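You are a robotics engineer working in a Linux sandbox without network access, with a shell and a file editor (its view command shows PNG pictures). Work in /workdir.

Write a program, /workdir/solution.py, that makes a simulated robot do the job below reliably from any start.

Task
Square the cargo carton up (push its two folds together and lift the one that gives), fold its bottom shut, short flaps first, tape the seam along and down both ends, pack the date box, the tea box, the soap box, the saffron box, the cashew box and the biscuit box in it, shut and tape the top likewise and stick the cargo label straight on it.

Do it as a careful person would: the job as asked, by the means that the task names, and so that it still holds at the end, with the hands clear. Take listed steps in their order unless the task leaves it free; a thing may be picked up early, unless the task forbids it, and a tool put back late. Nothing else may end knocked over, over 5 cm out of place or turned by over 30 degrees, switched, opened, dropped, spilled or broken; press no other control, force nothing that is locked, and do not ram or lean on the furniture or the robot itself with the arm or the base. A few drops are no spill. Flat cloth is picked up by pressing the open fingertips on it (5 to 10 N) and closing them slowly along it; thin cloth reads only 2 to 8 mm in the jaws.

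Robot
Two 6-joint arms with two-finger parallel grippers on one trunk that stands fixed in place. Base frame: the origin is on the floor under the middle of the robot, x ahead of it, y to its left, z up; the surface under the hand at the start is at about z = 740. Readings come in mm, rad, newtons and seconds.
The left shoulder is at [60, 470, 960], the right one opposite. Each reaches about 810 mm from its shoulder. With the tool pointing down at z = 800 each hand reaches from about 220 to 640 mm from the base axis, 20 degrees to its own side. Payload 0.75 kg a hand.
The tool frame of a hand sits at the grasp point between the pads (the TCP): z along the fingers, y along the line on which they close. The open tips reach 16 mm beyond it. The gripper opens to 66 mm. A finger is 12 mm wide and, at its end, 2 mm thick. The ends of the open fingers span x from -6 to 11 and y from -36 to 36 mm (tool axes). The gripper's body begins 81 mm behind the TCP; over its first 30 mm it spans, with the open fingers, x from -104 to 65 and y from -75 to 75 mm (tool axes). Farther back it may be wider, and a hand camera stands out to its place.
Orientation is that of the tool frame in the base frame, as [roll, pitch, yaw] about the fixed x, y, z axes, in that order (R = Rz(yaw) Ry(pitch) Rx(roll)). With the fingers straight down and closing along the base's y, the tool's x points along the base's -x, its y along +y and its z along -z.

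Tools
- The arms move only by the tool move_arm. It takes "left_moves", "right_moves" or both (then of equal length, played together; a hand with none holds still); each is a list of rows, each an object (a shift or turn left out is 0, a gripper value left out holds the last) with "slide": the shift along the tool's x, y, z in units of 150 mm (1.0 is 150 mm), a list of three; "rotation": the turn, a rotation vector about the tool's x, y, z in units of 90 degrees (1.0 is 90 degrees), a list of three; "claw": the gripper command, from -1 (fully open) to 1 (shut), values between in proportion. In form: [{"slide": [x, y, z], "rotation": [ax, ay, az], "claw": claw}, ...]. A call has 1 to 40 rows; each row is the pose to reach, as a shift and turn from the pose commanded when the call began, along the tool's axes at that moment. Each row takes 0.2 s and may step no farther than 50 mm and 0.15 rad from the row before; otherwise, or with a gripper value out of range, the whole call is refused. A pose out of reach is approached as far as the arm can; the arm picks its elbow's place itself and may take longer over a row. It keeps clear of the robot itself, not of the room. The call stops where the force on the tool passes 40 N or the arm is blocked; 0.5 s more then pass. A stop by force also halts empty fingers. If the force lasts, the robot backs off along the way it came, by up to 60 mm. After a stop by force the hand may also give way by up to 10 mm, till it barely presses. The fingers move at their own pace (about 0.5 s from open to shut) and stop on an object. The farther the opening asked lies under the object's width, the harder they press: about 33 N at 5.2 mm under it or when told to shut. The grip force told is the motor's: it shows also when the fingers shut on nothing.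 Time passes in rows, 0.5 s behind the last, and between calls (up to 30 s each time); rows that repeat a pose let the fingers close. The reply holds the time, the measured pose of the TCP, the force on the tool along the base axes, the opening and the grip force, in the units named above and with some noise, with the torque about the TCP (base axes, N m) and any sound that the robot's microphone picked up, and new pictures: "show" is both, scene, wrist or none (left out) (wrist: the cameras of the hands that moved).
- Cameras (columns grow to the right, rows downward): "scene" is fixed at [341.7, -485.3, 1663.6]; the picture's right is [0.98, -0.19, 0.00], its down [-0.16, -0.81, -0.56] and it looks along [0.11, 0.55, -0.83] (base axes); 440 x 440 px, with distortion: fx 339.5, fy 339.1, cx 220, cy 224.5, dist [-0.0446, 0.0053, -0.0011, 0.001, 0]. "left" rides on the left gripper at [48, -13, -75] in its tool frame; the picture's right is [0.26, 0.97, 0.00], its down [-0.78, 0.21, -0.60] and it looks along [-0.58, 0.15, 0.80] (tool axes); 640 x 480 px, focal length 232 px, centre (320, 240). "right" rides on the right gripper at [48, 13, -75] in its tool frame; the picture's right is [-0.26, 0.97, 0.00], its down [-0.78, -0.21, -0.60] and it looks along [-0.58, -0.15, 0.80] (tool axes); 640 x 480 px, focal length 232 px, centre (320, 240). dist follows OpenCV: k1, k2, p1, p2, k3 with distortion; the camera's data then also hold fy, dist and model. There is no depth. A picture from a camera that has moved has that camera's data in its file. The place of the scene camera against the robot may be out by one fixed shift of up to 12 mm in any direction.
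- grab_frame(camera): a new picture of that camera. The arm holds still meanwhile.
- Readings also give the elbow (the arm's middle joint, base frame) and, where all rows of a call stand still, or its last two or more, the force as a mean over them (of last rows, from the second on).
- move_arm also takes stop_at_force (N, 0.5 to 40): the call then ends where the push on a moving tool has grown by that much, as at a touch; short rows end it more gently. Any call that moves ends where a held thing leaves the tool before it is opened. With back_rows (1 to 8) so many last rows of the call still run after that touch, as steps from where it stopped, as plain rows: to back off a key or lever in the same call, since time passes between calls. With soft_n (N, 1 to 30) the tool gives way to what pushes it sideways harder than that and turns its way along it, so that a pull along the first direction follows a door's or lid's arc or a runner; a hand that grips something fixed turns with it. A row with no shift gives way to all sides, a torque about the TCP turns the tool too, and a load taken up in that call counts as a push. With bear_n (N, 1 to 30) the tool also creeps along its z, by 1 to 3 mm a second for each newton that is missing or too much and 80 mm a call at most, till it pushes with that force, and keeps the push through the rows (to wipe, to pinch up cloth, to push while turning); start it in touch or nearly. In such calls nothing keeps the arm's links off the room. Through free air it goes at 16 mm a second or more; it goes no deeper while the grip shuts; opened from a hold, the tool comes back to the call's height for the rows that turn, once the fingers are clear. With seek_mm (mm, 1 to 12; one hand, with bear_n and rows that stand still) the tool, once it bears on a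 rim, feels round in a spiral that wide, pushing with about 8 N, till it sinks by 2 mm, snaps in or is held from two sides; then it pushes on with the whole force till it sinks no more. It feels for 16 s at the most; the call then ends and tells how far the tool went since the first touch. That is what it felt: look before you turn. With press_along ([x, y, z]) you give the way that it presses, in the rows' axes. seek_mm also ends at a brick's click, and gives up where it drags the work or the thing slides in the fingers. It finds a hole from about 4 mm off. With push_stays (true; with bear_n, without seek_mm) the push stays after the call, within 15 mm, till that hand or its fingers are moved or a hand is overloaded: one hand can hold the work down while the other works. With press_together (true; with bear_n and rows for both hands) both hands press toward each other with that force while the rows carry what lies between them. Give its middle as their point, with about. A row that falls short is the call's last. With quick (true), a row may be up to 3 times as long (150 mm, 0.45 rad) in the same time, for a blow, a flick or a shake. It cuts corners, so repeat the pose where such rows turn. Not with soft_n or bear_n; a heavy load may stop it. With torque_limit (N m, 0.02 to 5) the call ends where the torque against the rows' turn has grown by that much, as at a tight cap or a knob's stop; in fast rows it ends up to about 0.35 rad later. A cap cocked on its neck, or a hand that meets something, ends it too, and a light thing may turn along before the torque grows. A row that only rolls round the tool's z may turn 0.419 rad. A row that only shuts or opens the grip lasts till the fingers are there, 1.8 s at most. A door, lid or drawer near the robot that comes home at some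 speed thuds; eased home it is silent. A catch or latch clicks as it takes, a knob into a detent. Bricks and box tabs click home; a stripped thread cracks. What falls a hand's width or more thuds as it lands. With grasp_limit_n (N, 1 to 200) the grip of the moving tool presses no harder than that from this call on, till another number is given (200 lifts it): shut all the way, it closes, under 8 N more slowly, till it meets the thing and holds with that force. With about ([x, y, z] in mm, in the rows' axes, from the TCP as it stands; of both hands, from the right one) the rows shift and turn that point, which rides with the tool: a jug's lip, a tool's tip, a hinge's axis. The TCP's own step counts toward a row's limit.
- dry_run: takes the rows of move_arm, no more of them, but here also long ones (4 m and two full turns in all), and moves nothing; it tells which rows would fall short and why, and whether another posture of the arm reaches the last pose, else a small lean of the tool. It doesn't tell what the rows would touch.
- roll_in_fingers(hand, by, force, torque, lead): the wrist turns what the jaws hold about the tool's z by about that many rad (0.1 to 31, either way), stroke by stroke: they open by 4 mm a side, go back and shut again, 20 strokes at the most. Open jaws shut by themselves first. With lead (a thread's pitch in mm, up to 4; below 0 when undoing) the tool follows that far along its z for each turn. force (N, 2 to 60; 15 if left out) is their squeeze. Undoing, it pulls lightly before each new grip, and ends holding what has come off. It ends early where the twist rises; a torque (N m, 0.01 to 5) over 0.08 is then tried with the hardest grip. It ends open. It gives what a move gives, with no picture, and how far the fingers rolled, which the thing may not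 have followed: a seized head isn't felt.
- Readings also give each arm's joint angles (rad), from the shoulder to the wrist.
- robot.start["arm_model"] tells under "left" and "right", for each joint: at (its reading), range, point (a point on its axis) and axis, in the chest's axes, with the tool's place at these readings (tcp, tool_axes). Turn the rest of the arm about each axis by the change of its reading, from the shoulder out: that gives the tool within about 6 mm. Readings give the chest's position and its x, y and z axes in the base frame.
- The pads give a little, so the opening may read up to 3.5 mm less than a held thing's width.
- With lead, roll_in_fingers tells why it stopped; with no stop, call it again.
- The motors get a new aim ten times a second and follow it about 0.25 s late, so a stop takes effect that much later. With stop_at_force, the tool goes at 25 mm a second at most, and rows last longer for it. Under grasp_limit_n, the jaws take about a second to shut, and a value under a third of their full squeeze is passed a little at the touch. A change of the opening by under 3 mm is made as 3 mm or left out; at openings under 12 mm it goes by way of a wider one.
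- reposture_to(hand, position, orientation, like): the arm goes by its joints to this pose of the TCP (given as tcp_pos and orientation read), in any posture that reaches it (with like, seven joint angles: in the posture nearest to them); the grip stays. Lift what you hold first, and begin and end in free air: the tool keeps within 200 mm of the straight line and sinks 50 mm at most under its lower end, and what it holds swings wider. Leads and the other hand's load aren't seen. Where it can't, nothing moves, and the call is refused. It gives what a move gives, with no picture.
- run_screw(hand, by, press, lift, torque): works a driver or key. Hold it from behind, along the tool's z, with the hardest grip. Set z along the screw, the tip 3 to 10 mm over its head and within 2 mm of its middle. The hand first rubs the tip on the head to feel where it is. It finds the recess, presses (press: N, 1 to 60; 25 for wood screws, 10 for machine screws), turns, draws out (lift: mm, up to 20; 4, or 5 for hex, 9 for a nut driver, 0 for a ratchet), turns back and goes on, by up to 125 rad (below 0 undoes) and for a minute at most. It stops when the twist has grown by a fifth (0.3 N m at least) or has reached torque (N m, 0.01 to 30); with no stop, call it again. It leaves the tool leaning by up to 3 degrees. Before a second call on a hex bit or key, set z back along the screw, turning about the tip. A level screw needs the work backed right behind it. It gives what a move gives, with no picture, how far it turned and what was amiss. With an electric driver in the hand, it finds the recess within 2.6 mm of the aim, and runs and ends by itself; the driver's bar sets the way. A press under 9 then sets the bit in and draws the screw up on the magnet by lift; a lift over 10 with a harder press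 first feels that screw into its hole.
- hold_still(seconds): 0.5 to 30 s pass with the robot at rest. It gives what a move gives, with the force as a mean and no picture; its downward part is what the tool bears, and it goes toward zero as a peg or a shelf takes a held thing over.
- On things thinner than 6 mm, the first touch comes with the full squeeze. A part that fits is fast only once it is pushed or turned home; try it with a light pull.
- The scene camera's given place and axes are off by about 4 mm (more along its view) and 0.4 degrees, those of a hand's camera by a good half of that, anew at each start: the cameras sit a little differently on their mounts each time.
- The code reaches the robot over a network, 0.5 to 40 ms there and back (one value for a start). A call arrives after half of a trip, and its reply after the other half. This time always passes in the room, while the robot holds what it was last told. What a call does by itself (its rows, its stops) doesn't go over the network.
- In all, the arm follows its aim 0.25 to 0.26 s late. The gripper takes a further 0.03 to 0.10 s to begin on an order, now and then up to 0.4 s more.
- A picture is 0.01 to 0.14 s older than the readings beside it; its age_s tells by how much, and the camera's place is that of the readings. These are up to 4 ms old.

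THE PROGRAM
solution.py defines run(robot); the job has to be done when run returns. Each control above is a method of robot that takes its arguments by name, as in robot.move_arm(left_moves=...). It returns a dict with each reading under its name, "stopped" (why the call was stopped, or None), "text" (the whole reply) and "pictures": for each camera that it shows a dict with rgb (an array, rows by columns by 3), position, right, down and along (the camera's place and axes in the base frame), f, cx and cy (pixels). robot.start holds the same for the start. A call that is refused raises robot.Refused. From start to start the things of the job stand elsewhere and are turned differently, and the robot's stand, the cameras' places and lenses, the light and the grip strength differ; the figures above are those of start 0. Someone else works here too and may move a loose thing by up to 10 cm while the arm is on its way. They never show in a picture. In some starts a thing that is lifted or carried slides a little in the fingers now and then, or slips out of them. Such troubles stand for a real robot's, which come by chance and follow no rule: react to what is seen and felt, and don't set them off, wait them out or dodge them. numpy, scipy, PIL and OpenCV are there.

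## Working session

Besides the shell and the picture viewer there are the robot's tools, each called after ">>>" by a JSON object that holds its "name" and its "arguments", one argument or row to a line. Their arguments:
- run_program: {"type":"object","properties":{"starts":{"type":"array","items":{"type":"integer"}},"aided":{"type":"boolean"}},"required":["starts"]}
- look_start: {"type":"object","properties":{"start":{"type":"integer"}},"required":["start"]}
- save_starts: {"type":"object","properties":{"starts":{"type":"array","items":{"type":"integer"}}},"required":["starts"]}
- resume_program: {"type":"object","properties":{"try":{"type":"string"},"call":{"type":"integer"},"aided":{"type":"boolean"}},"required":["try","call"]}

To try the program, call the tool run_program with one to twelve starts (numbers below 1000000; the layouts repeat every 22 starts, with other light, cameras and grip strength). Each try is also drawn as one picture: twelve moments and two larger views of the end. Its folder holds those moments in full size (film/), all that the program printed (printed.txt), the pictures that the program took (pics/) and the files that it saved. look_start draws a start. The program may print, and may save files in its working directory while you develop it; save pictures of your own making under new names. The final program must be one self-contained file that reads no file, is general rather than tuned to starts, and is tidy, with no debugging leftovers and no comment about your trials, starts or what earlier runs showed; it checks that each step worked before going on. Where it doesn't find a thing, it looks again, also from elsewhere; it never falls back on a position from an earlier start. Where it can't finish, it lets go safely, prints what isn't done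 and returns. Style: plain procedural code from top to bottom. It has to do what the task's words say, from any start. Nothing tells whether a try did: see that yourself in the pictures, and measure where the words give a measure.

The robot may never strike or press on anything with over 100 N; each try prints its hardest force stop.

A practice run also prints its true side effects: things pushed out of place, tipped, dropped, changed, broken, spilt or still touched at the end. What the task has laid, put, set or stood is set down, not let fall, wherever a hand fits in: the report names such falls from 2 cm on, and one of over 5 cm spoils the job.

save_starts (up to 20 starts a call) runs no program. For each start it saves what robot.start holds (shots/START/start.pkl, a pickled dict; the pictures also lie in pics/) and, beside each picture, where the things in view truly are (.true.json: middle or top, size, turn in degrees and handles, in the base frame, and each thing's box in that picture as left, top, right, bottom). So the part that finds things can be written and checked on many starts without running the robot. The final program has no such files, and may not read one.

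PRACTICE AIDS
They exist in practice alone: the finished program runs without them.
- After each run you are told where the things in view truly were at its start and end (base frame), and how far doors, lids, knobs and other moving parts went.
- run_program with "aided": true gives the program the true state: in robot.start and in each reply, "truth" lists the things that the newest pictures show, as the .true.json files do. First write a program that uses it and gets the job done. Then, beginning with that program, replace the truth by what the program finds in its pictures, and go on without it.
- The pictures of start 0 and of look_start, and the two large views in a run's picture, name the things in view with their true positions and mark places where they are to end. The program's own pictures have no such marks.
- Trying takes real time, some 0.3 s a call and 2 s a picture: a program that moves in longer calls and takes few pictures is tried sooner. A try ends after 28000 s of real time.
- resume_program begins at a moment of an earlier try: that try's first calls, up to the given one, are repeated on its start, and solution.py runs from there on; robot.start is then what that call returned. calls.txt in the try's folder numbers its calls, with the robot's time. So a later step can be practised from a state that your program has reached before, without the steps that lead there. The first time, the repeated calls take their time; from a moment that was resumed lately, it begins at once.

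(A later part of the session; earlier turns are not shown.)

```bash
cd /workdir; cat src/p8.py src/p9.py; cat dev/b.sh dev/harness.py dev/probes.py
```

```text
# ---------------------------------------------------------------- the label

LABEL_ACROSS = 42   # from the seam to the label's middle


def label_hold(middle, axes, pitch, bend, gap, shift=(0, 0, 0), lie=(0, 0, 0)):
    """The lower finger under the label's near third, which is bent up by an angle; lie is its shift and turn in the fingers."""
    way = axes @ ry(pitch)[:, 0]
    tool = frame(way, np.cross(UP, way))
    point = middle + axes @ (np.array([-19 - 38 * cos(bend), 0, 38 * sin(bend)]) + shift)
    return at(point, tool @ ry(-lie[2]), (2 + lie[0], -gap / 2 * np.sign(tool[2, 1]), 2 + lie[1]))


def on_feeder(pitch, bend, gap, shift=(0, 0, 0)):
    return label_hold(beside(PLACE['label'], 0, 0, LABEL_HEIGHT), rz(PLACE['label'][2]), pitch, bend, gap, shift)


def label_approach(pitch):
    return [on_feeder(pitch, 0, 66, shift) for shift in ((-16, 0, 45), (-8 - 14 * cos(pitch), 0, 0), (0, 0, 0))]


def take_label():
    """Scoop up the end of the label that stands out from the feeder, pinch it and peel the label off."""
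    for _ in range(5):
        pitch = min(range(55, 76, 5), key=lambda p: p / 5 + lack_of_room('right', label_approach(p)[:2] + [on_feeder(p, p, 16)], 66, ('label',), 16))
        if not come_over('label', {'right': label_approach(pitch) + [on_feeder(pitch, pitch, 0, (14, 0, 150))]}, 66):
            continue
        glide('right', label_approach(pitch)[1], step=8, free=True)
        settle('right')
        glide('right', label_approach(pitch)[2], step=5)
        bends = list(range(5, pitch + 1, 5)) + [pitch] * 5
        gaps = list(np.interp(bends[:-5], [0, pitch], [66, 16])) + [10, 5, 0, 0, 0]
        play({'right': [on_feeder(pitch, bend, gap) for bend, gap in zip(bends, gaps)]}, {'right': gaps})
        ARM['right']['taken'] = aim_of('right')
        glide('right', *[on_feeder(pitch, pitch, 0, shift) for shift in ((8, 0, 15), (14, 0, 35), (14, 0, 70), (14, 0, 150))], step=6)
        carry('right', [(0, 0, 25, 42), (0, 0, 70, 42)])
        return
    need(False, 'the label cannot be picked up')


def over_carton(shift, lie=(0, 0, 0), gap=0):
    return label_hold(on_top(0, LABEL_ACROSS, 0), CARTON['axes'], 40, 40, gap, shift, lie)


def see_label():
    """The shift and turn of the label in the right hand's fingers, or None if it is not there."""
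    point, axes, _ = pose_of('right')

    def model(values):
        edge, own, blocks = point + axes @ [2 + values[0], 0, 2 + values[1]], axes @ ry(values[2]), []
        for bend in (0, *values[3:]):
            own = own @ rx(bend)
            blocks.append(block(edge + 19 * own[:, 2], own, (38, 0.2, 19)))
            edge = edge + 38 * own[:, 2]
        return blocks

    for eye in ((150, 0, 190), (110, -90, 210)):
        views = look('left', on_top(*eye), on_top(0, LABEL_ACROSS, 60), CARTON['axes'][:, 1])
        values = fit(views, model, np.zeros(5), [8, 8, 8, 15, 15], white_on_rest, (40, 20, 10, 4), 4.0)
        if agreement(views, model(values), white_on_rest, 4.0) > 0.6:
            return values[:3]
    return None


def dab(x, z, down=0):
    return at(on_top(x, LABEL_ACROSS - 3, z), lean(44, -10, 180), (4, 0, 16), -down * UP)


def stick_label(lie):
    """Lay the label along the seam, press its far end down, draw the fingers out and press all of it."""
    see_carton()
    glide('right', over_carton((10, 0, 75), lie), free=True)
    settle('right')
    glide('right', *[over_carton((z / 6, 0, z), lie) for z in (60, 36, 12, 2)], step=5)
    travel('left', dab(55, 50), dab(48, 0), gap=36)
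    glide('left', dab(44, 10), dab(44, 0), dab(44, 0, 7), step=5)
    carry('right')
    gaps = [4, 8, 12, 14, 14]
    play({'right': [over_carton((0, 0, 2), lie, gap) for gap in gaps]}, {'right': gaps})
    pose = aim_of('right')
    glide('right', moved(pose, -50 * pose[1][:, 2] - 15 * CARTON['axes'][:, 0]), step=4)
    glide('right', moved(aim_of('right'), [0, -90, 50]), free=True)
    park('right')
    glide('left', dab(44, 0), dab(44, 18), step=6)
    for x in (15, -10, -30, -48):
        glide('left', dab(x + 6, 30), dab(x, 8), dab(x, 0), dab(x, 0, 8), dab(x, 0, 8), dab(x, 0), dab(x, 30), step=6)


def check_label():
    views = look('left', on_top(60, 0, 220), on_top(0, 20, 0), CARTON['axes'][:, 0])
    see_carton()
    lying_on_top = [block((0, 0, on_top(0, 0, 0.5)[2] - TABLE), np.eye(3), LABEL[0][2])]
    score, place = find(views, lying_on_top, ('white',), 0.3, white_on_rest, range(0, 180, 10),
                        np.r_[on_top(0, LABEL_ACROSS, 0)[:2], heading(CARTON['axes'])])
    need(score > 0.6, 'the label is not seen flat on the carton')
    need(abs(wrap(place[2] - heading(CARTON['axes']), 180)) < 8, 'the label sticks askew')


def label_carton():
    for _ in range(3):
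        take_label()
        travel('right', over_carton((10, 0, 75)), over_carton((0, 0, 2)))
        lie = see_label()
        if lie is not None:
            stick_label(lie)
            check_label()
            return
        carry('right')
    need(False, 'the label does not stay in the fingers')


# ---------------------------------------------------------------- the job

def let_go():
    """Put back what the hands hold, open them and draw them away."""
    for hand in HANDS:
        try:
            resync(hand)
            if len(ARM[hand]['held']):
                travel(hand, moved(ARM[hand]['taken'], 80 * UP), ARM[hand]['taken'])
                glide(hand, ARM[hand]['taken'], step=6)
            carry(hand)
            grip(hand, min(66, gap_of(hand) + 20))
            glide(hand, moved(aim_of(hand), 30 * UP - 50 * aim_of(hand)[1][:, 2]))
            park(hand)
        except Exception as trouble:
            print('The %s hand is not drawn away: %s' % (hand, trouble))


STEPS = [('finding the things', survey), ('squaring the carton', square), ('standing it bottom up', stand_up),
         ('shutting the bottom', shut_flaps), ('taping the bottom', tape_seam), ('turning it over', turn_over),
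         ('packing', pack), ('turning it for shutting', slide_carton), ('shutting the top', shut_flaps), ('taping the top', tape_seam),
         ('putting the tape gun back', return_gun), ('labelling', label_carton)]


def run(robot):
    LINK.update(robot=robot, reply=robot.start)
    for number, (_, step) in enumerate(STEPS):
        try:
            step()
        except Exception as trouble:
            print('Stopped, as %s. Not done: %s.' % (trouble, ', '.join(name for name, _ in STEPS[number:])))
            let_go()
            return
    for hand in HANDS:
        park(hand)
    print('The carton is packed, taped and labelled.')
#!/bin/bash
# usage: b.sh 'SHOW={..};RESUME=(..);STOP=..' [extra files] : builds the dev solution
cd /workdir; o="$1"; shift
{ cat src/p?.py; cat dev/harness.py; echo "SHOW={};RESUME=None;STOP=None;EXP={}"; [ -f dev/probes.py ] && cat dev/probes.py; echo "$o"; for f in "$@"; do cat $f; done; } > solution.py
python3 -m py_compile solution.py


# ================================================================ DEV HARNESS
import pickle, sys, time, glob, traceback, copy
np.set_printoptions(precision=1, suppress=True, linewidth=220)
H = {'n': 0, 'stage': '', 'truth': {}, 'fresh': {}, 'gauge': np.zeros(3), 'clock': 0}
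STD = ('mean force', 'stops so far', 'stopped in row', 'tcp_pos', 'orientation', 'wrist_force', 'moment', 'finger_gap', 'finger_force', 'joint angles', 'elbow', 'joints allow', 'chest', 'clock')
STATE = ('ARM', 'CAL', 'CAST', 'ROOM', 'PLACE', 'CARTON', 'GUN')
SKIP = ('play', 'glide', 'glide_both', 'grip', 'call', 'where', '<listcomp>', '<lambda>', 'run', '<module>', 'wait', 'shoot', 'say', 'wrapped', 'record', 'roll')
def where():
    st = [f for f in traceback.extract_stack()[:-1] if f.filename == traceback.extract_stack()[-1].filename and f.name not in SKIP]
    return '/'.join(f.name for f in st[-3:]) + (':%d' % st[-1].lineno if st else '')
def say(*a):
    with open('out.txt', 'a') as f: print('%d' % H['n'], *a, file=f)
def dump(e):
    with open('log.pkl', 'ab') as f: pickle.dump(e, f)
def record(name, r, k):
    for t in r.get('truth', []): H['truth'][t['name']] = t; H['fresh'][t['name']] = H['n']
    e = {x: v for x, v in r.items() if x != 'pictures'}
    e['cams'] = {c: dict(p, rgb=cv2.imencode('.png', p['rgb'], [cv2.IMWRITE_PNG_COMPRESSION, 1])[1]) for c, p in r.get('pictures', {}).items()}
    e.update(n=H['n'], call=name, tag=where(), stage=H['stage'], cal=dict(CAL), aim={h: ARM[h].get('aim') for h in ARM}, held={h: ARM[h].get('held') for h in ARM}, carton=copy.deepcopy(CARTON), gun=copy.deepcopy(GUN), place=copy.deepcopy(PLACE), moved=[h for h in HANDS if h + '_moves' in k])
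    if 'clock' not in e:
        e.update({x: v for x, v in LINK['reply'].items() if x.startswith(('left_', 'right_', 'clock'))})
    H['clock'] = e['clock']; dump(e)
    extra = [l for l in r.get('text', '').split('\n') if l and not any(s in l for s in STD)] if name != 'grab_frame' and name != 'start' else []
    if extra and not all('rip' in x for x in extra) or r.get('stopped'): say('!!', e['tag'], r.get('stopped'), ' | '.join(extra)[:230])
class Proxy:
    def __init__(s, robot): s.robot = robot; s.start = robot.start; s.Refused = robot.Refused
    def __getattr__(s, name):
        def call(**k):
            if name == 'move_arm' and 'show' not in k:
                w = where()
                for key, cams in SHOW.items():
                    if key in w or key == H['stage']: k['show'] = cams
            try: r = getattr(s.robot, name)(**k)
            except s.Refused as e:
                say('REFUSED', where(), e); raise
            H['n'] += 1; record(name, r, k); return r
        return call
_need = need
def need(condition, trouble):
    if not condition: say('NEED', where(), trouble)
    _need(condition, trouble)
def snapshot(name):
    dump({'snap': name, 'n': H['n'], 'state': copy.deepcopy({k: globals()[k] for k in STATE}), 'H': copy.deepcopy(H), 'reply': {k: v for k, v in LINK['reply'].items() if k != 'pictures'}})
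def entries(path):
    with open(path, 'rb') as f:
        while True:
            try: yield pickle.load(f)
            except EOFError: return
def staged(name, step):
    def wrapped():
        H['stage'] = name; say('==', name, '%.0f s' % H['clock']); snapshot(name); t = time.process_time()
        if name == STOP: raise KeyboardInterrupt
        try: step()
        except RuntimeError: raise
        except Exception: say(traceback.format_exc()[-700:]); raise
    return wrapped
_run = run
def run(robot):
    STEPS[:] = list(zip('survey square stand shut1 tape1 flip pack slide shut2 tape2 home label'.split(), [s for _, s in STEPS]))
    robot = Proxy(robot); LINK['reply'] = robot.start
    if RESUME:
        e = [e for e in entries(glob.glob('/workdir/runs/%s*/log.pkl' % RESUME[0])[0]) if e.get('snap') == RESUME[1]][-1]
        for k in STATE: globals()[k].update(e['state'][k])
        H.update(e['H']); robot.start = e['reply']; del STEPS[:[n for n, _ in STEPS].index(RESUME[1])]
    else:
        record('start', robot.start, {})
        for k in EXP:
            if norm(np.array(pickle.load(open('/workdir/shots/%d/start.pkl' % k, 'rb'))['right_tcp_pos']) - robot.start['right_tcp_pos']) < 1.5: EXP[k]()
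    STEPS[:] = [(n, staged(n, s)) for n, s in STEPS]
    try: _run(robot)
    except KeyboardInterrupt: pass
    say('== end %.0f s, cpu %.0f' % (H['clock'], time.process_time())); snapshot('end')
def tr(name): return H['truth'].get(name) if H['n'] - H['fresh'].get(name, -99) < 6 else None
_cal = calibrate
def calibrate():
    _cal(); t = H['truth'].get('cargo carton')
    if t: H['gauge'] = np.r_[np.array(t['centre'][:2]) - PLACE['carton'][:2], 0]; say('gauge', H['gauge'])
_see = see_carton
def see_carton(*a, **k):
    before = CARTON['middle'], heading(CARTON['axes']); r = _see(*a, **k); t = tr('cargo carton'); err = ''
    if t:
        w = [CARTON['middle'] + CARTON['axes'] @ side_of(CARTON['skew'], i)[0] + H['gauge'] - t['centre'] for i in (1, 3)]
        walls = [x['now'] if 'back' not in n else 180 - x['now'] for n, x in H['truth'].items() if n.endswith('wall') and tr(n)]
        err = 'err %s %.1f true wall %s tilt %s' % (min(w, key=norm), wrap(heading(CARTON['axes']) - t['yaw'], 180), walls[:1], t['tilt'])
    say('see', where().split('/')[-2], CARTON['middle'], '%.0f skew %.0f' % (heading(CARTON['axes']), CARTON['skew']), np.round(r).astype(int), 'moved %.0f' % norm(before[0] - CARTON['middle']), err,
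        ' '.join(''.join(w[0] for w in n.split()[2:4]) + '%.0f' % x['now'] for n, x in H['truth'].items() if n.endswith('flap') and tr(n) and abs(x['now']) > 3))
    return r
_locate = locate
def locate(name, *a, **k):
    n0 = H['n']; r = _locate(name, *a, **k); t = H['truth'].get({'gun': 'red tape gun', 'label': 'cargo label', 'carton': 'cargo carton'}.get(name, name + ' box')); err = np.zeros(3)
    if t: err = np.r_[PLACE[name][:2] + H['gauge'][:2] - (t['handles'][0] if name == 'gun' else t['centre'])[:2], wrap(PLACE[name][2] - t['yaw'] - 90 * (name in ('label', 'carton')), 180)]
    if H['n'] > n0 or norm(err) > 7 or 6 < r < np.inf: say('locate', name, PLACE[name], 'off %.0f' % r, 'err', err, 'calls', H['n'] - n0)
    return r
_drag = drag
def drag(name, goal, *a):
    say('drag', name, PLACE[name], goal); _drag(name, goal, *a)
def brief(n):
    t = H['truth'].get(n); return t and '%s %s y%.0f t%.0f (%d ago)' % (n[:12], t['centre'], t['yaw'], t['tilt'], H['n'] - H['fresh'][n])
_agree = agreement
def agreement(*a):
    H['score'] = _agree(*a); return H['score']
_sg = see_gun
def see_gun():
    r = _sg(); t = tr('red tape gun'); p, R, _ = pose_of('right')
    say('gun', GUN['values'], 'score %.2f gap %.0f' % (H['score'], gap_of('right')), t and (R @ GUN['axes']).T @ (p + R @ (GUN['roller'] - GUN['axes'] @ ROLLER) + H['gauge'] - t['handles'][0])); return r
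_roll = roll
def roll(*a, **k):
    r = _roll(*a, **k); x = LINK['reply']['text']
    say('roll', np.array(a[-1]).round().astype(int), r.round().astype(int), 'F', (np.array(LINK['reply']['right_wrist_force']) @ CARTON['axes']).round().astype(int), 'rip' * x.count('rip'), 'SNAP' * ('snap' in x)); return r
_share = share_of
def share_of(views, colours, points):
    r = _share(views, colours, points); H.setdefault('shares', []).append(round(float(r), 2)); return r
_th = tape_holds
def tape_holds():
    H['shares'] = []; r = _th(); say('tape', r, H['shares'][-14:]); return r
_lb = lay_box
def lay_box(n):
    r = _lb(n); shoot('left'); t = H['truth'][n + ' box']
    say('laid', n, r, ((np.array(t['centre']) - H['gauge'] - on_top(0, 0, 0)) @ CARTON['axes']).round(), 'y%.0f t%.0f' % (wrap(t['yaw'] - heading(CARTON['axes']), 180), t['tilt'])); return r
_sl = see_label
def see_label():
    r = _sl(); say('see_label', r, '%.2f' % H['score'], brief('cargo label')); return r
_cl = check_label
def check_label():
    try: _cl()
    finally:
        t = H['truth']['cargo label']
        say('label', ((np.array(t['centre']) - H['gauge'] - on_top(0, 0, 0)) @ CARTON['axes']).round(), 'y%.1f' % wrap(t['yaw'] - heading(CARTON['axes']) - 90, 180), t['tilt'], t['foot_top_z'], '%.2f' % H['score'])
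```

```bash
cd /workdir; cat dev/dr.py dev/drstubs.py; echo ------; cat dev/sub.py dev/s.sh dev/o.sh dev/lib.py; echo -----; cat dev/x1.py; echo ----; cat dev/t16.py
```

```text
# kinematic dry run: python3 dev/dr.py layouts [-v stage]
import sys,traceback; exec(open('/workdir/dev/lib.py').read())
LAY=pickle.load(open('/workdir/dev/layouts.pkl','rb')); V=sys.argv[sys.argv.index('-v')+1].split(',') if '-v' in sys.argv else []
CAL0={k:v*0 for k,v in CAL.items()}; D={}
def motor_pose(hand,q,pose): ARM[hand].update(q=q,aim=pose[:3],asked=q); return forward(hand,q)
def anchor(hand): pass
def gap_of(h): return max(D['gap'][h],D.get('held',2))
def setr():
    for h in HANDS:
        p,R,_=forward(h,ARM[h]['q']); LINK['reply'].update({h+'_tcp_pos':p,h+'_orientation':Rotation.from_matrix(R).as_euler('xyz'),h+'_joint angles':np.radians(np.insert(ARM[h]['q'],2,0))})
def play(paths,gaps=None,free=False,**o):
    n=len(next(iter(paths.values()))); gaps={h:g if isinstance(g,list) else [g]*n for h,g in {**dict.fromkeys(paths),**(gaps or {})}.items()}
    runs={h:follow(h,ARM[h]['q'],p) for h,p in paths.items()}; st=[f for f in traceback.extract_stack() if '/src/' in f.filename and f.name not in('glide','glide_both','grip')]
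    tag='/'.join(f.name for f in st[-2:])+':%d'%st[-1].lineno
    need(all(r is not None for r in runs.values()),'out of reach %s %s'%(tag,[h for h in runs if runs[h] is None])); W={}
    for i in range(n):
        for h in paths:
            if np.abs(runs[h][i]-ARM[h]['q']).max()>26: W[h[0]+' jump']=min(W.get(h[0]+' jump',0),-np.abs(runs[h][i]-ARM[h]['q']).max())
            ARM[h].update(q=runs[h][i],aim=paths[h][i][:3])
            if gaps[h][i] is not None: D['gap'][h]=gaps[h][i]
        B={h:balls_of(h,ARM[h]['q'],D['gap'][h]) for h in HANDS}
        def put(k,v,lim):
            if v<lim: W[k]=min(W.get(k,99),v)
        put('arms',(np.linalg.norm(B['left'][0][:,None]-B['right'][0],axis=2)-B['left'][1][:,None]-B['right'][1]).min(),8)
        for h in paths:
            P,r=B[h]; body=np.r_[0:11,len(r)-8:len(r)]; put(h[0]+' beam',(distances(P,BEAM)-r).min(),13)
            if len(paths[h][i])<4: put(h[0]+' strain',-strain(runs[h][i][None]),-4)
            for k,bl in ROOM.items():
                d=distances(P,bl)-r
                if k!='carton' or 'open_tube' not in tag: put(h[0]+' '+k,(d[body] if k in('carton','table',D.get('target')) and len(paths[h][i])<4 else d).min(),6)
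    D['rows']+=n+3; setr(); W={k:v for k,v in W.items() if 'unseen' not in k and not ('carton' in k and len(paths[list(paths)[0]][0])<4 and any(x in tag for x in ('flaps','lay_box','turn_over','slide_c'))) and not (k=='r gun' and 'take_gun' in tag)}
    if W: D['warn'].setdefault(tag,{}).update({k:min(v,D['warn'].get(tag,{}).get(k,99)) for k,v in W.items()})
    if D['stage'] in V: print('  ',tag,n,*['%s %s %s'%(h[0],aim_of(h)[0].round(),ARM[h]['q'].round().astype(int)) for h in paths],{k:round(v) for k,v in W.items()})
    return True
def wait(t): D['rows']+=5*t
def shoot(*n): return [0]
def calibrate():
    for h in HANDS[::-1]: park(h)
    note_place('carton',D['lay']['flat'])
def find(views,blocks,*a):
    n=[k for k in THINGS if THINGS[k][0] is blocks][0]; return 0.9,np.array(PLACE.get(n,D['lay'].get(n)),float)
def see_carton(lies=False):
    if lies: note_carton(**dict(zip(('middle','axes','skew'),lying(*PLACE['carton'],CARTON['skew']))))
    return np.array(CARTON['upper'])
def agreement(*a): return 0.9
exec(open('/workdir/dev/drstubs.py').read())
for s in (range(20) if sys.argv[1]=='all' else eval('['+sys.argv[1]+']')):
    for g in (ARM,ROOM,PLACE,CARTON,GUN): g.clear()
    st=pickle.load(open('/workdir/shots/%d/start.pkl'%s,'rb')); LINK['reply']=dict(st,stopped=None,text=''); D.update(lay=LAY[s],gap={h:66 for h in HANDS},rows=0,warn={},info=[]); t0=time.time()
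    try:
        for name,(_,step) in zip('survey square stand shut1 tape1 flip pack slide shut2 tape2 home label'.split(),STEPS):
            D['stage']=name; step()
            if '-to' in sys.argv and name==sys.argv[sys.argv.index('-to')+1]: break
    except RuntimeError as e: D['info'].append('FAIL %s: %s'%(D['stage'],e))
    print(s,'%ds cpu %d'%(D['rows']/5,time.time()-t0),*D['info'],'|','; '.join('%s %s'%(t.split('/')[-1] if 'travel' not in t else t,','.join('%s %d'%x for x in w.items())) for t,w in D['warn'].items()))
_drag=drag
def drag(name,goal,*a):
    D['info'].append('drag %s %s->%s'%(name,PLACE[name].round(),goal.round())); D['target']=name; _drag(name,goal,*a)
_mr=make_room
def make_room():
    _mr(); D['info'].append('cost %.0f'%squaring_cost(PLACE['carton']))
def see_gun():
    own=HANGING; handle=own@[-38,0,6]; GUN.update(roller=handle+own@ROLLER,axes=own)
    carry('right', [(*(handle + own @ ball[:3]), ball[3]) for ball in GUN_BALLS], 4.0, handle + own @ [100, 10, 0], GUN['roller']); return True
_th=tape_holds
def share_of(*a): return 1
def view_of(*a): return 0
_tg=take_gun
def take_gun(): D['target']='gun'; D['held']=20; _tg()
_pg=put_gun_down
def put_gun_down(): _pg(); D['held']=2
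_tb=take_box
def take_box(n):
    D['target']=n; D['held']=BOXES[n][1]; c=best_grasp(n,PLACE[n])
    if c[0]>12: D['info'].append('%s %.0f/%d'%(n,c[0],c[2]))
    _tb(n)
_lb=lay_box
def lay_box(n): r=_lb(n); D['held']=2; return r
_tl=take_label
def take_label(): D['target']='label'; _tl()
_fp=free_place
def free_place(*a):
    r=_fp(*a)
    if norm(r-a)>0: D['info'].append('free %s'%(r-a)[:2])
    return r
def fit(views,model,guess,*a): return np.array(guess,float)
def check_label(): look('left', on_top(60, 0, 220), on_top(0, 20, 0), CARTON['axes'][:, 0])
_look=look
def look(*a):
    r=_look(*a)
    if not r: D['info'].append('no look %s %s'%(D['stage'],a[0]))
    return r
------
def sub(f,a,b):
    f='/workdir/src/%s.py'%f if '/' not in f else '/workdir/'+f
    s=open(f).read(); assert s.count(a)==1,(f,a,s.count(a)); open(f,'w').write(s.replace(a,b))
#!/bin/bash
# s.sh run : unusual lines of all starts
r=${1:--}; [ $r = - ] && r=$(ls /workdir/runs | sort | tail -1 | cut -c1-3)
for d in $(ls -d /workdir/runs/${r}_* | sort -t t -k3 -n); do echo "## $(basename $d)"; grep -E '!!|NEED|REFUSED|locate|tape False|see_label|^[0-9]+ label|Error|drag [^c]|laid.*(False|t[1-9])' $d/out.txt | grep -v "heard: snap$\|locate carton" | sed 's/; the commanded pose is now the measured one//; s/out of reach, approached as far as the arm can/OOR/; s/the held thing left the tool/LEFT/' | cut -c1-${2:-170}; done
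#!/bin/bash
# o.sh [run] [width] : out.txt of all starts of the last run
r=${1:--}; [ $r = - ] && r=$(ls /workdir/runs | sort | tail -1 | cut -c1-3)
for d in /workdir/runs/${r}_*; do echo "## $(basename $d)"; grep -v "${3:-^$}" $d/out.txt | cut -c1-${2:-200}; done
import pickle,glob,json,time,sys,os
for _f in sorted(glob.glob('/workdir/src/p*.py')): exec(compile(open(_f).read(),_f,'exec'))
from PIL import Image, ImageDraw
np.set_printoptions(precision=1,suppress=True,linewidth=200)
def entries(path):
    with open(path,'rb') as f:
        while True:
            try: yield pickle.load(f)
            except EOFError: return
def rundir(r,s=None):
    if r=='-': r=sorted(glob.glob('/workdir/runs/*'))[-1].split('/')[-1][:3]
    return glob.glob('/workdir/runs/%s_start%s'%(r,'*' if s is None else s))[0]
def starts(r): return sorted(int(d.split('start')[1]) for d in glob.glob('/workdir/runs/%s_start*'%rundir(r).split('/')[-1][:3]))
def load(r,s=None): return [e for e in entries(rundir(r,s)+'/log.pkl') if 'snap' not in e]
def snap(r,s,name):
    e=[e for e in entries(rundir(r,s)+'/log.pkl') if e.get('snap')==name][-1]
    for k,v in e['state'].items(): globals()[k].clear(); globals()[k].update(v)
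    LINK['reply']=e['reply']; return e
def views_of(L,cams=None):
    V=[]
    for e in L:
        LINK['reply']=e
        for n,p in e['cams'].items():
            if cams and n not in cams: continue
            rgb=cv2.imdecode(p['rgb'],1); V.append(view_of(n,dict(p,rgb=rgb))); V[-1].update(n=e['n'],rgb=rgb)
    return V
def truths(L):
    T={}
    for e in L: T.update({t['name']:t for t in e.get('truth',[])})
    return T
def draw(v,blocks=(),masks=None):
    im=v['rgb'].copy()
    if masks:
        a,b=masks(v); im=(im*0.5+np.stack([a*127,b*0,b*127],-1)).astype(np.uint8)
    if len(blocks):
        for u in outline_pixels(v,camera(v),blocks,4)[1]:
            if abs(u).max()<3000: cv2.circle(im,(int(u[0]*16),int(u[1]*16)),12,(255,255,0),-1,cv2.LINE_AA,4)
    cv2.putText(im,'%d %s'%(v['n'],v['name']),(5,22),0,0.7,(255,255,255),2); return im
def sheet(ims,cols=3,w=480,out='/workdir/v.png'):
    h=w*3//4; W=Image.new('RGB',(w*cols,h*((len(ims)+cols-1)//cols)))
    for k,i in enumerate(ims):
        i=Image.fromarray(i); i.thumbnail((w,h)) if max(i.size[0]/w,i.size[1]/h)>1 else None; W.paste(i,(k%cols*w,k//cols*h))
    W.save(out)
-----
# emulated slips: open the hand at a random row of the way
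def drop_on(hand, path, dice, lo=0.05, hi=1.0):
    k = max(1, int(len(path) * dice.uniform(lo, hi))); n = min(len(path), k + 3)
    gaps = [None] * k + [66] * (n - k)
    if n > k: play({hand: path[:n]}, {hand: gaps})
    else: play({hand: path[:n]})
    carry(hand); grip(hand, 66); wait(1.5); say('dropped at', k, 'of', len(path), path[k - 1][0]); resync(hand)
def truth_of(n):
    t = H['truth'][n]; return '%s %s y%.0f t%.0f z%s (%d ago)' % (n[:12], t['centre'], t['yaw'], t['tilt'], t['foot_top_z'], H['n'] - H['fresh'][n])
def gun_drop():
    dice = np.random.default_rng(int(abs(H['gauge'][0]) * 1e4))
    take_gun()
    run_ = best_run('right', [roller_pose(*p) for p in [(-165, 25, 78), (-150, -TAIL, 80), (-END, 20, 78), (0, 12, 78), (102, 12, 76), (104, 12, 38), (END, -TAIL, 38), (160, -76, 70)]])[1]
    drop_on('right', route('right', run_[0], 20), dice)
    sweep('right', 1); park('right'); shoot('scene'); say(truth_of('red tape gun'), H['truth']['red tape gun'].get('handles'))
    c = np.array(H['truth']['red tape gun']['centre']); look('right', c + [-60, -40, 280], c); park('right'); see_carton()
def box_drops():
    dice = np.random.default_rng(int(abs(H['gauge'][1]) * 1e4)); park('right')
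    for name in BOXES:
        take_box(name); x, y, across, base, along, offset = SLOTS[name]
        spot = lambda y, z, share=1.0: at(on_top(x + offset, y, z - on_top(0, 0, 0)[2]), CARTON['axes'] @ rx(share * across) @ ry(along) @ DOWN)
        path = route('left', best_run('left', [spot(0, 995, 0), spot(y, 900)])[1][0], 55)
        drop_on('left', path, dice)
        sweep('left', 1); look('left', on_top(0, 0, 260), on_top(0, 0, -100)); shoot('scene'); say(truth_of(name + ' box'))
        t = H['truth'][name + ' box']; ROOM[name] = [block(t['centre'], np.eye(3), (50, 50, t['foot_top_z'][1] - t['centre'][2]))]
_ts, pack = tape_seam, box_drops
def tape_and_drop(): _ts(); gun_drop()
STEPS[4] = ('', tape_and_drop); STEPS[6] = ('', box_drops)
----
# offline: fallen things of run 086
import sys; exec(open('/workdir/dev/lib.py').read())
ims=[]
for s in starts('086'):
    L=load('086',s); g=snap('086',s,'end')['H']['gauge']
    E=[e for e in L if 'gun_drop' in e['tag'] and e['call']=='grab_frame' or e['stage']=='tape1' and 'sweep' in e['tag'] and e['call']=='grab_frame']
    if not E or s==12: continue
    snap('086',s,'flip'); ROOM.pop('gun',None); LIE.clear(); V=views_of(E); t=truths(L)['red tape gun']
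    V=[v for v,e in zip(V,E) if 'see_carton' not in e['tag']]
    far=V[:-1]; near=V[-1:]
    t0=time.time(); oth=[b for o in THINGS if o!='gun' for b in ROOM.get(o,())]
    a=[find(far,*THINGS['gun'][k],None,oth) for k in range(3)]; b=[find(near,*THINGS['gun'][k],a[k][1],oth) for k in range(3)]
    print(s,len(far),t['centre'],t['yaw'],t['tilt'],'| far',*['%.2f'%x[0] for x in a],'| near',*['%.2f'%x[0] for x in b],max(b,key=lambda x:x[0])[1],'%.0fs'%(time.time()-t0))
    k=int(np.argmax([x[0] for x in a])); c=np.array(t["centre"]); v=min([v for v in V if v["name"]=="right"],key=lambda v:norm(project(v,c[None])[0]-[320,200])); ims.append(draw(v,placed(THINGS["gun"][k][0],a[k][1]),gun_on_table))
sheet(ims,4,400)
```

```bash
cd /workdir; ls runs | tail -20
```

```text
086_start19
086_start2
086_start5
086_start6
086_start7
087_start12
087_start19
087_start7
088_start12
088_start19
088_start22
088_start27
088_start28
088_start29
088_start32
088_start33
088_start35
088_start37
088_start38
088_start39
```

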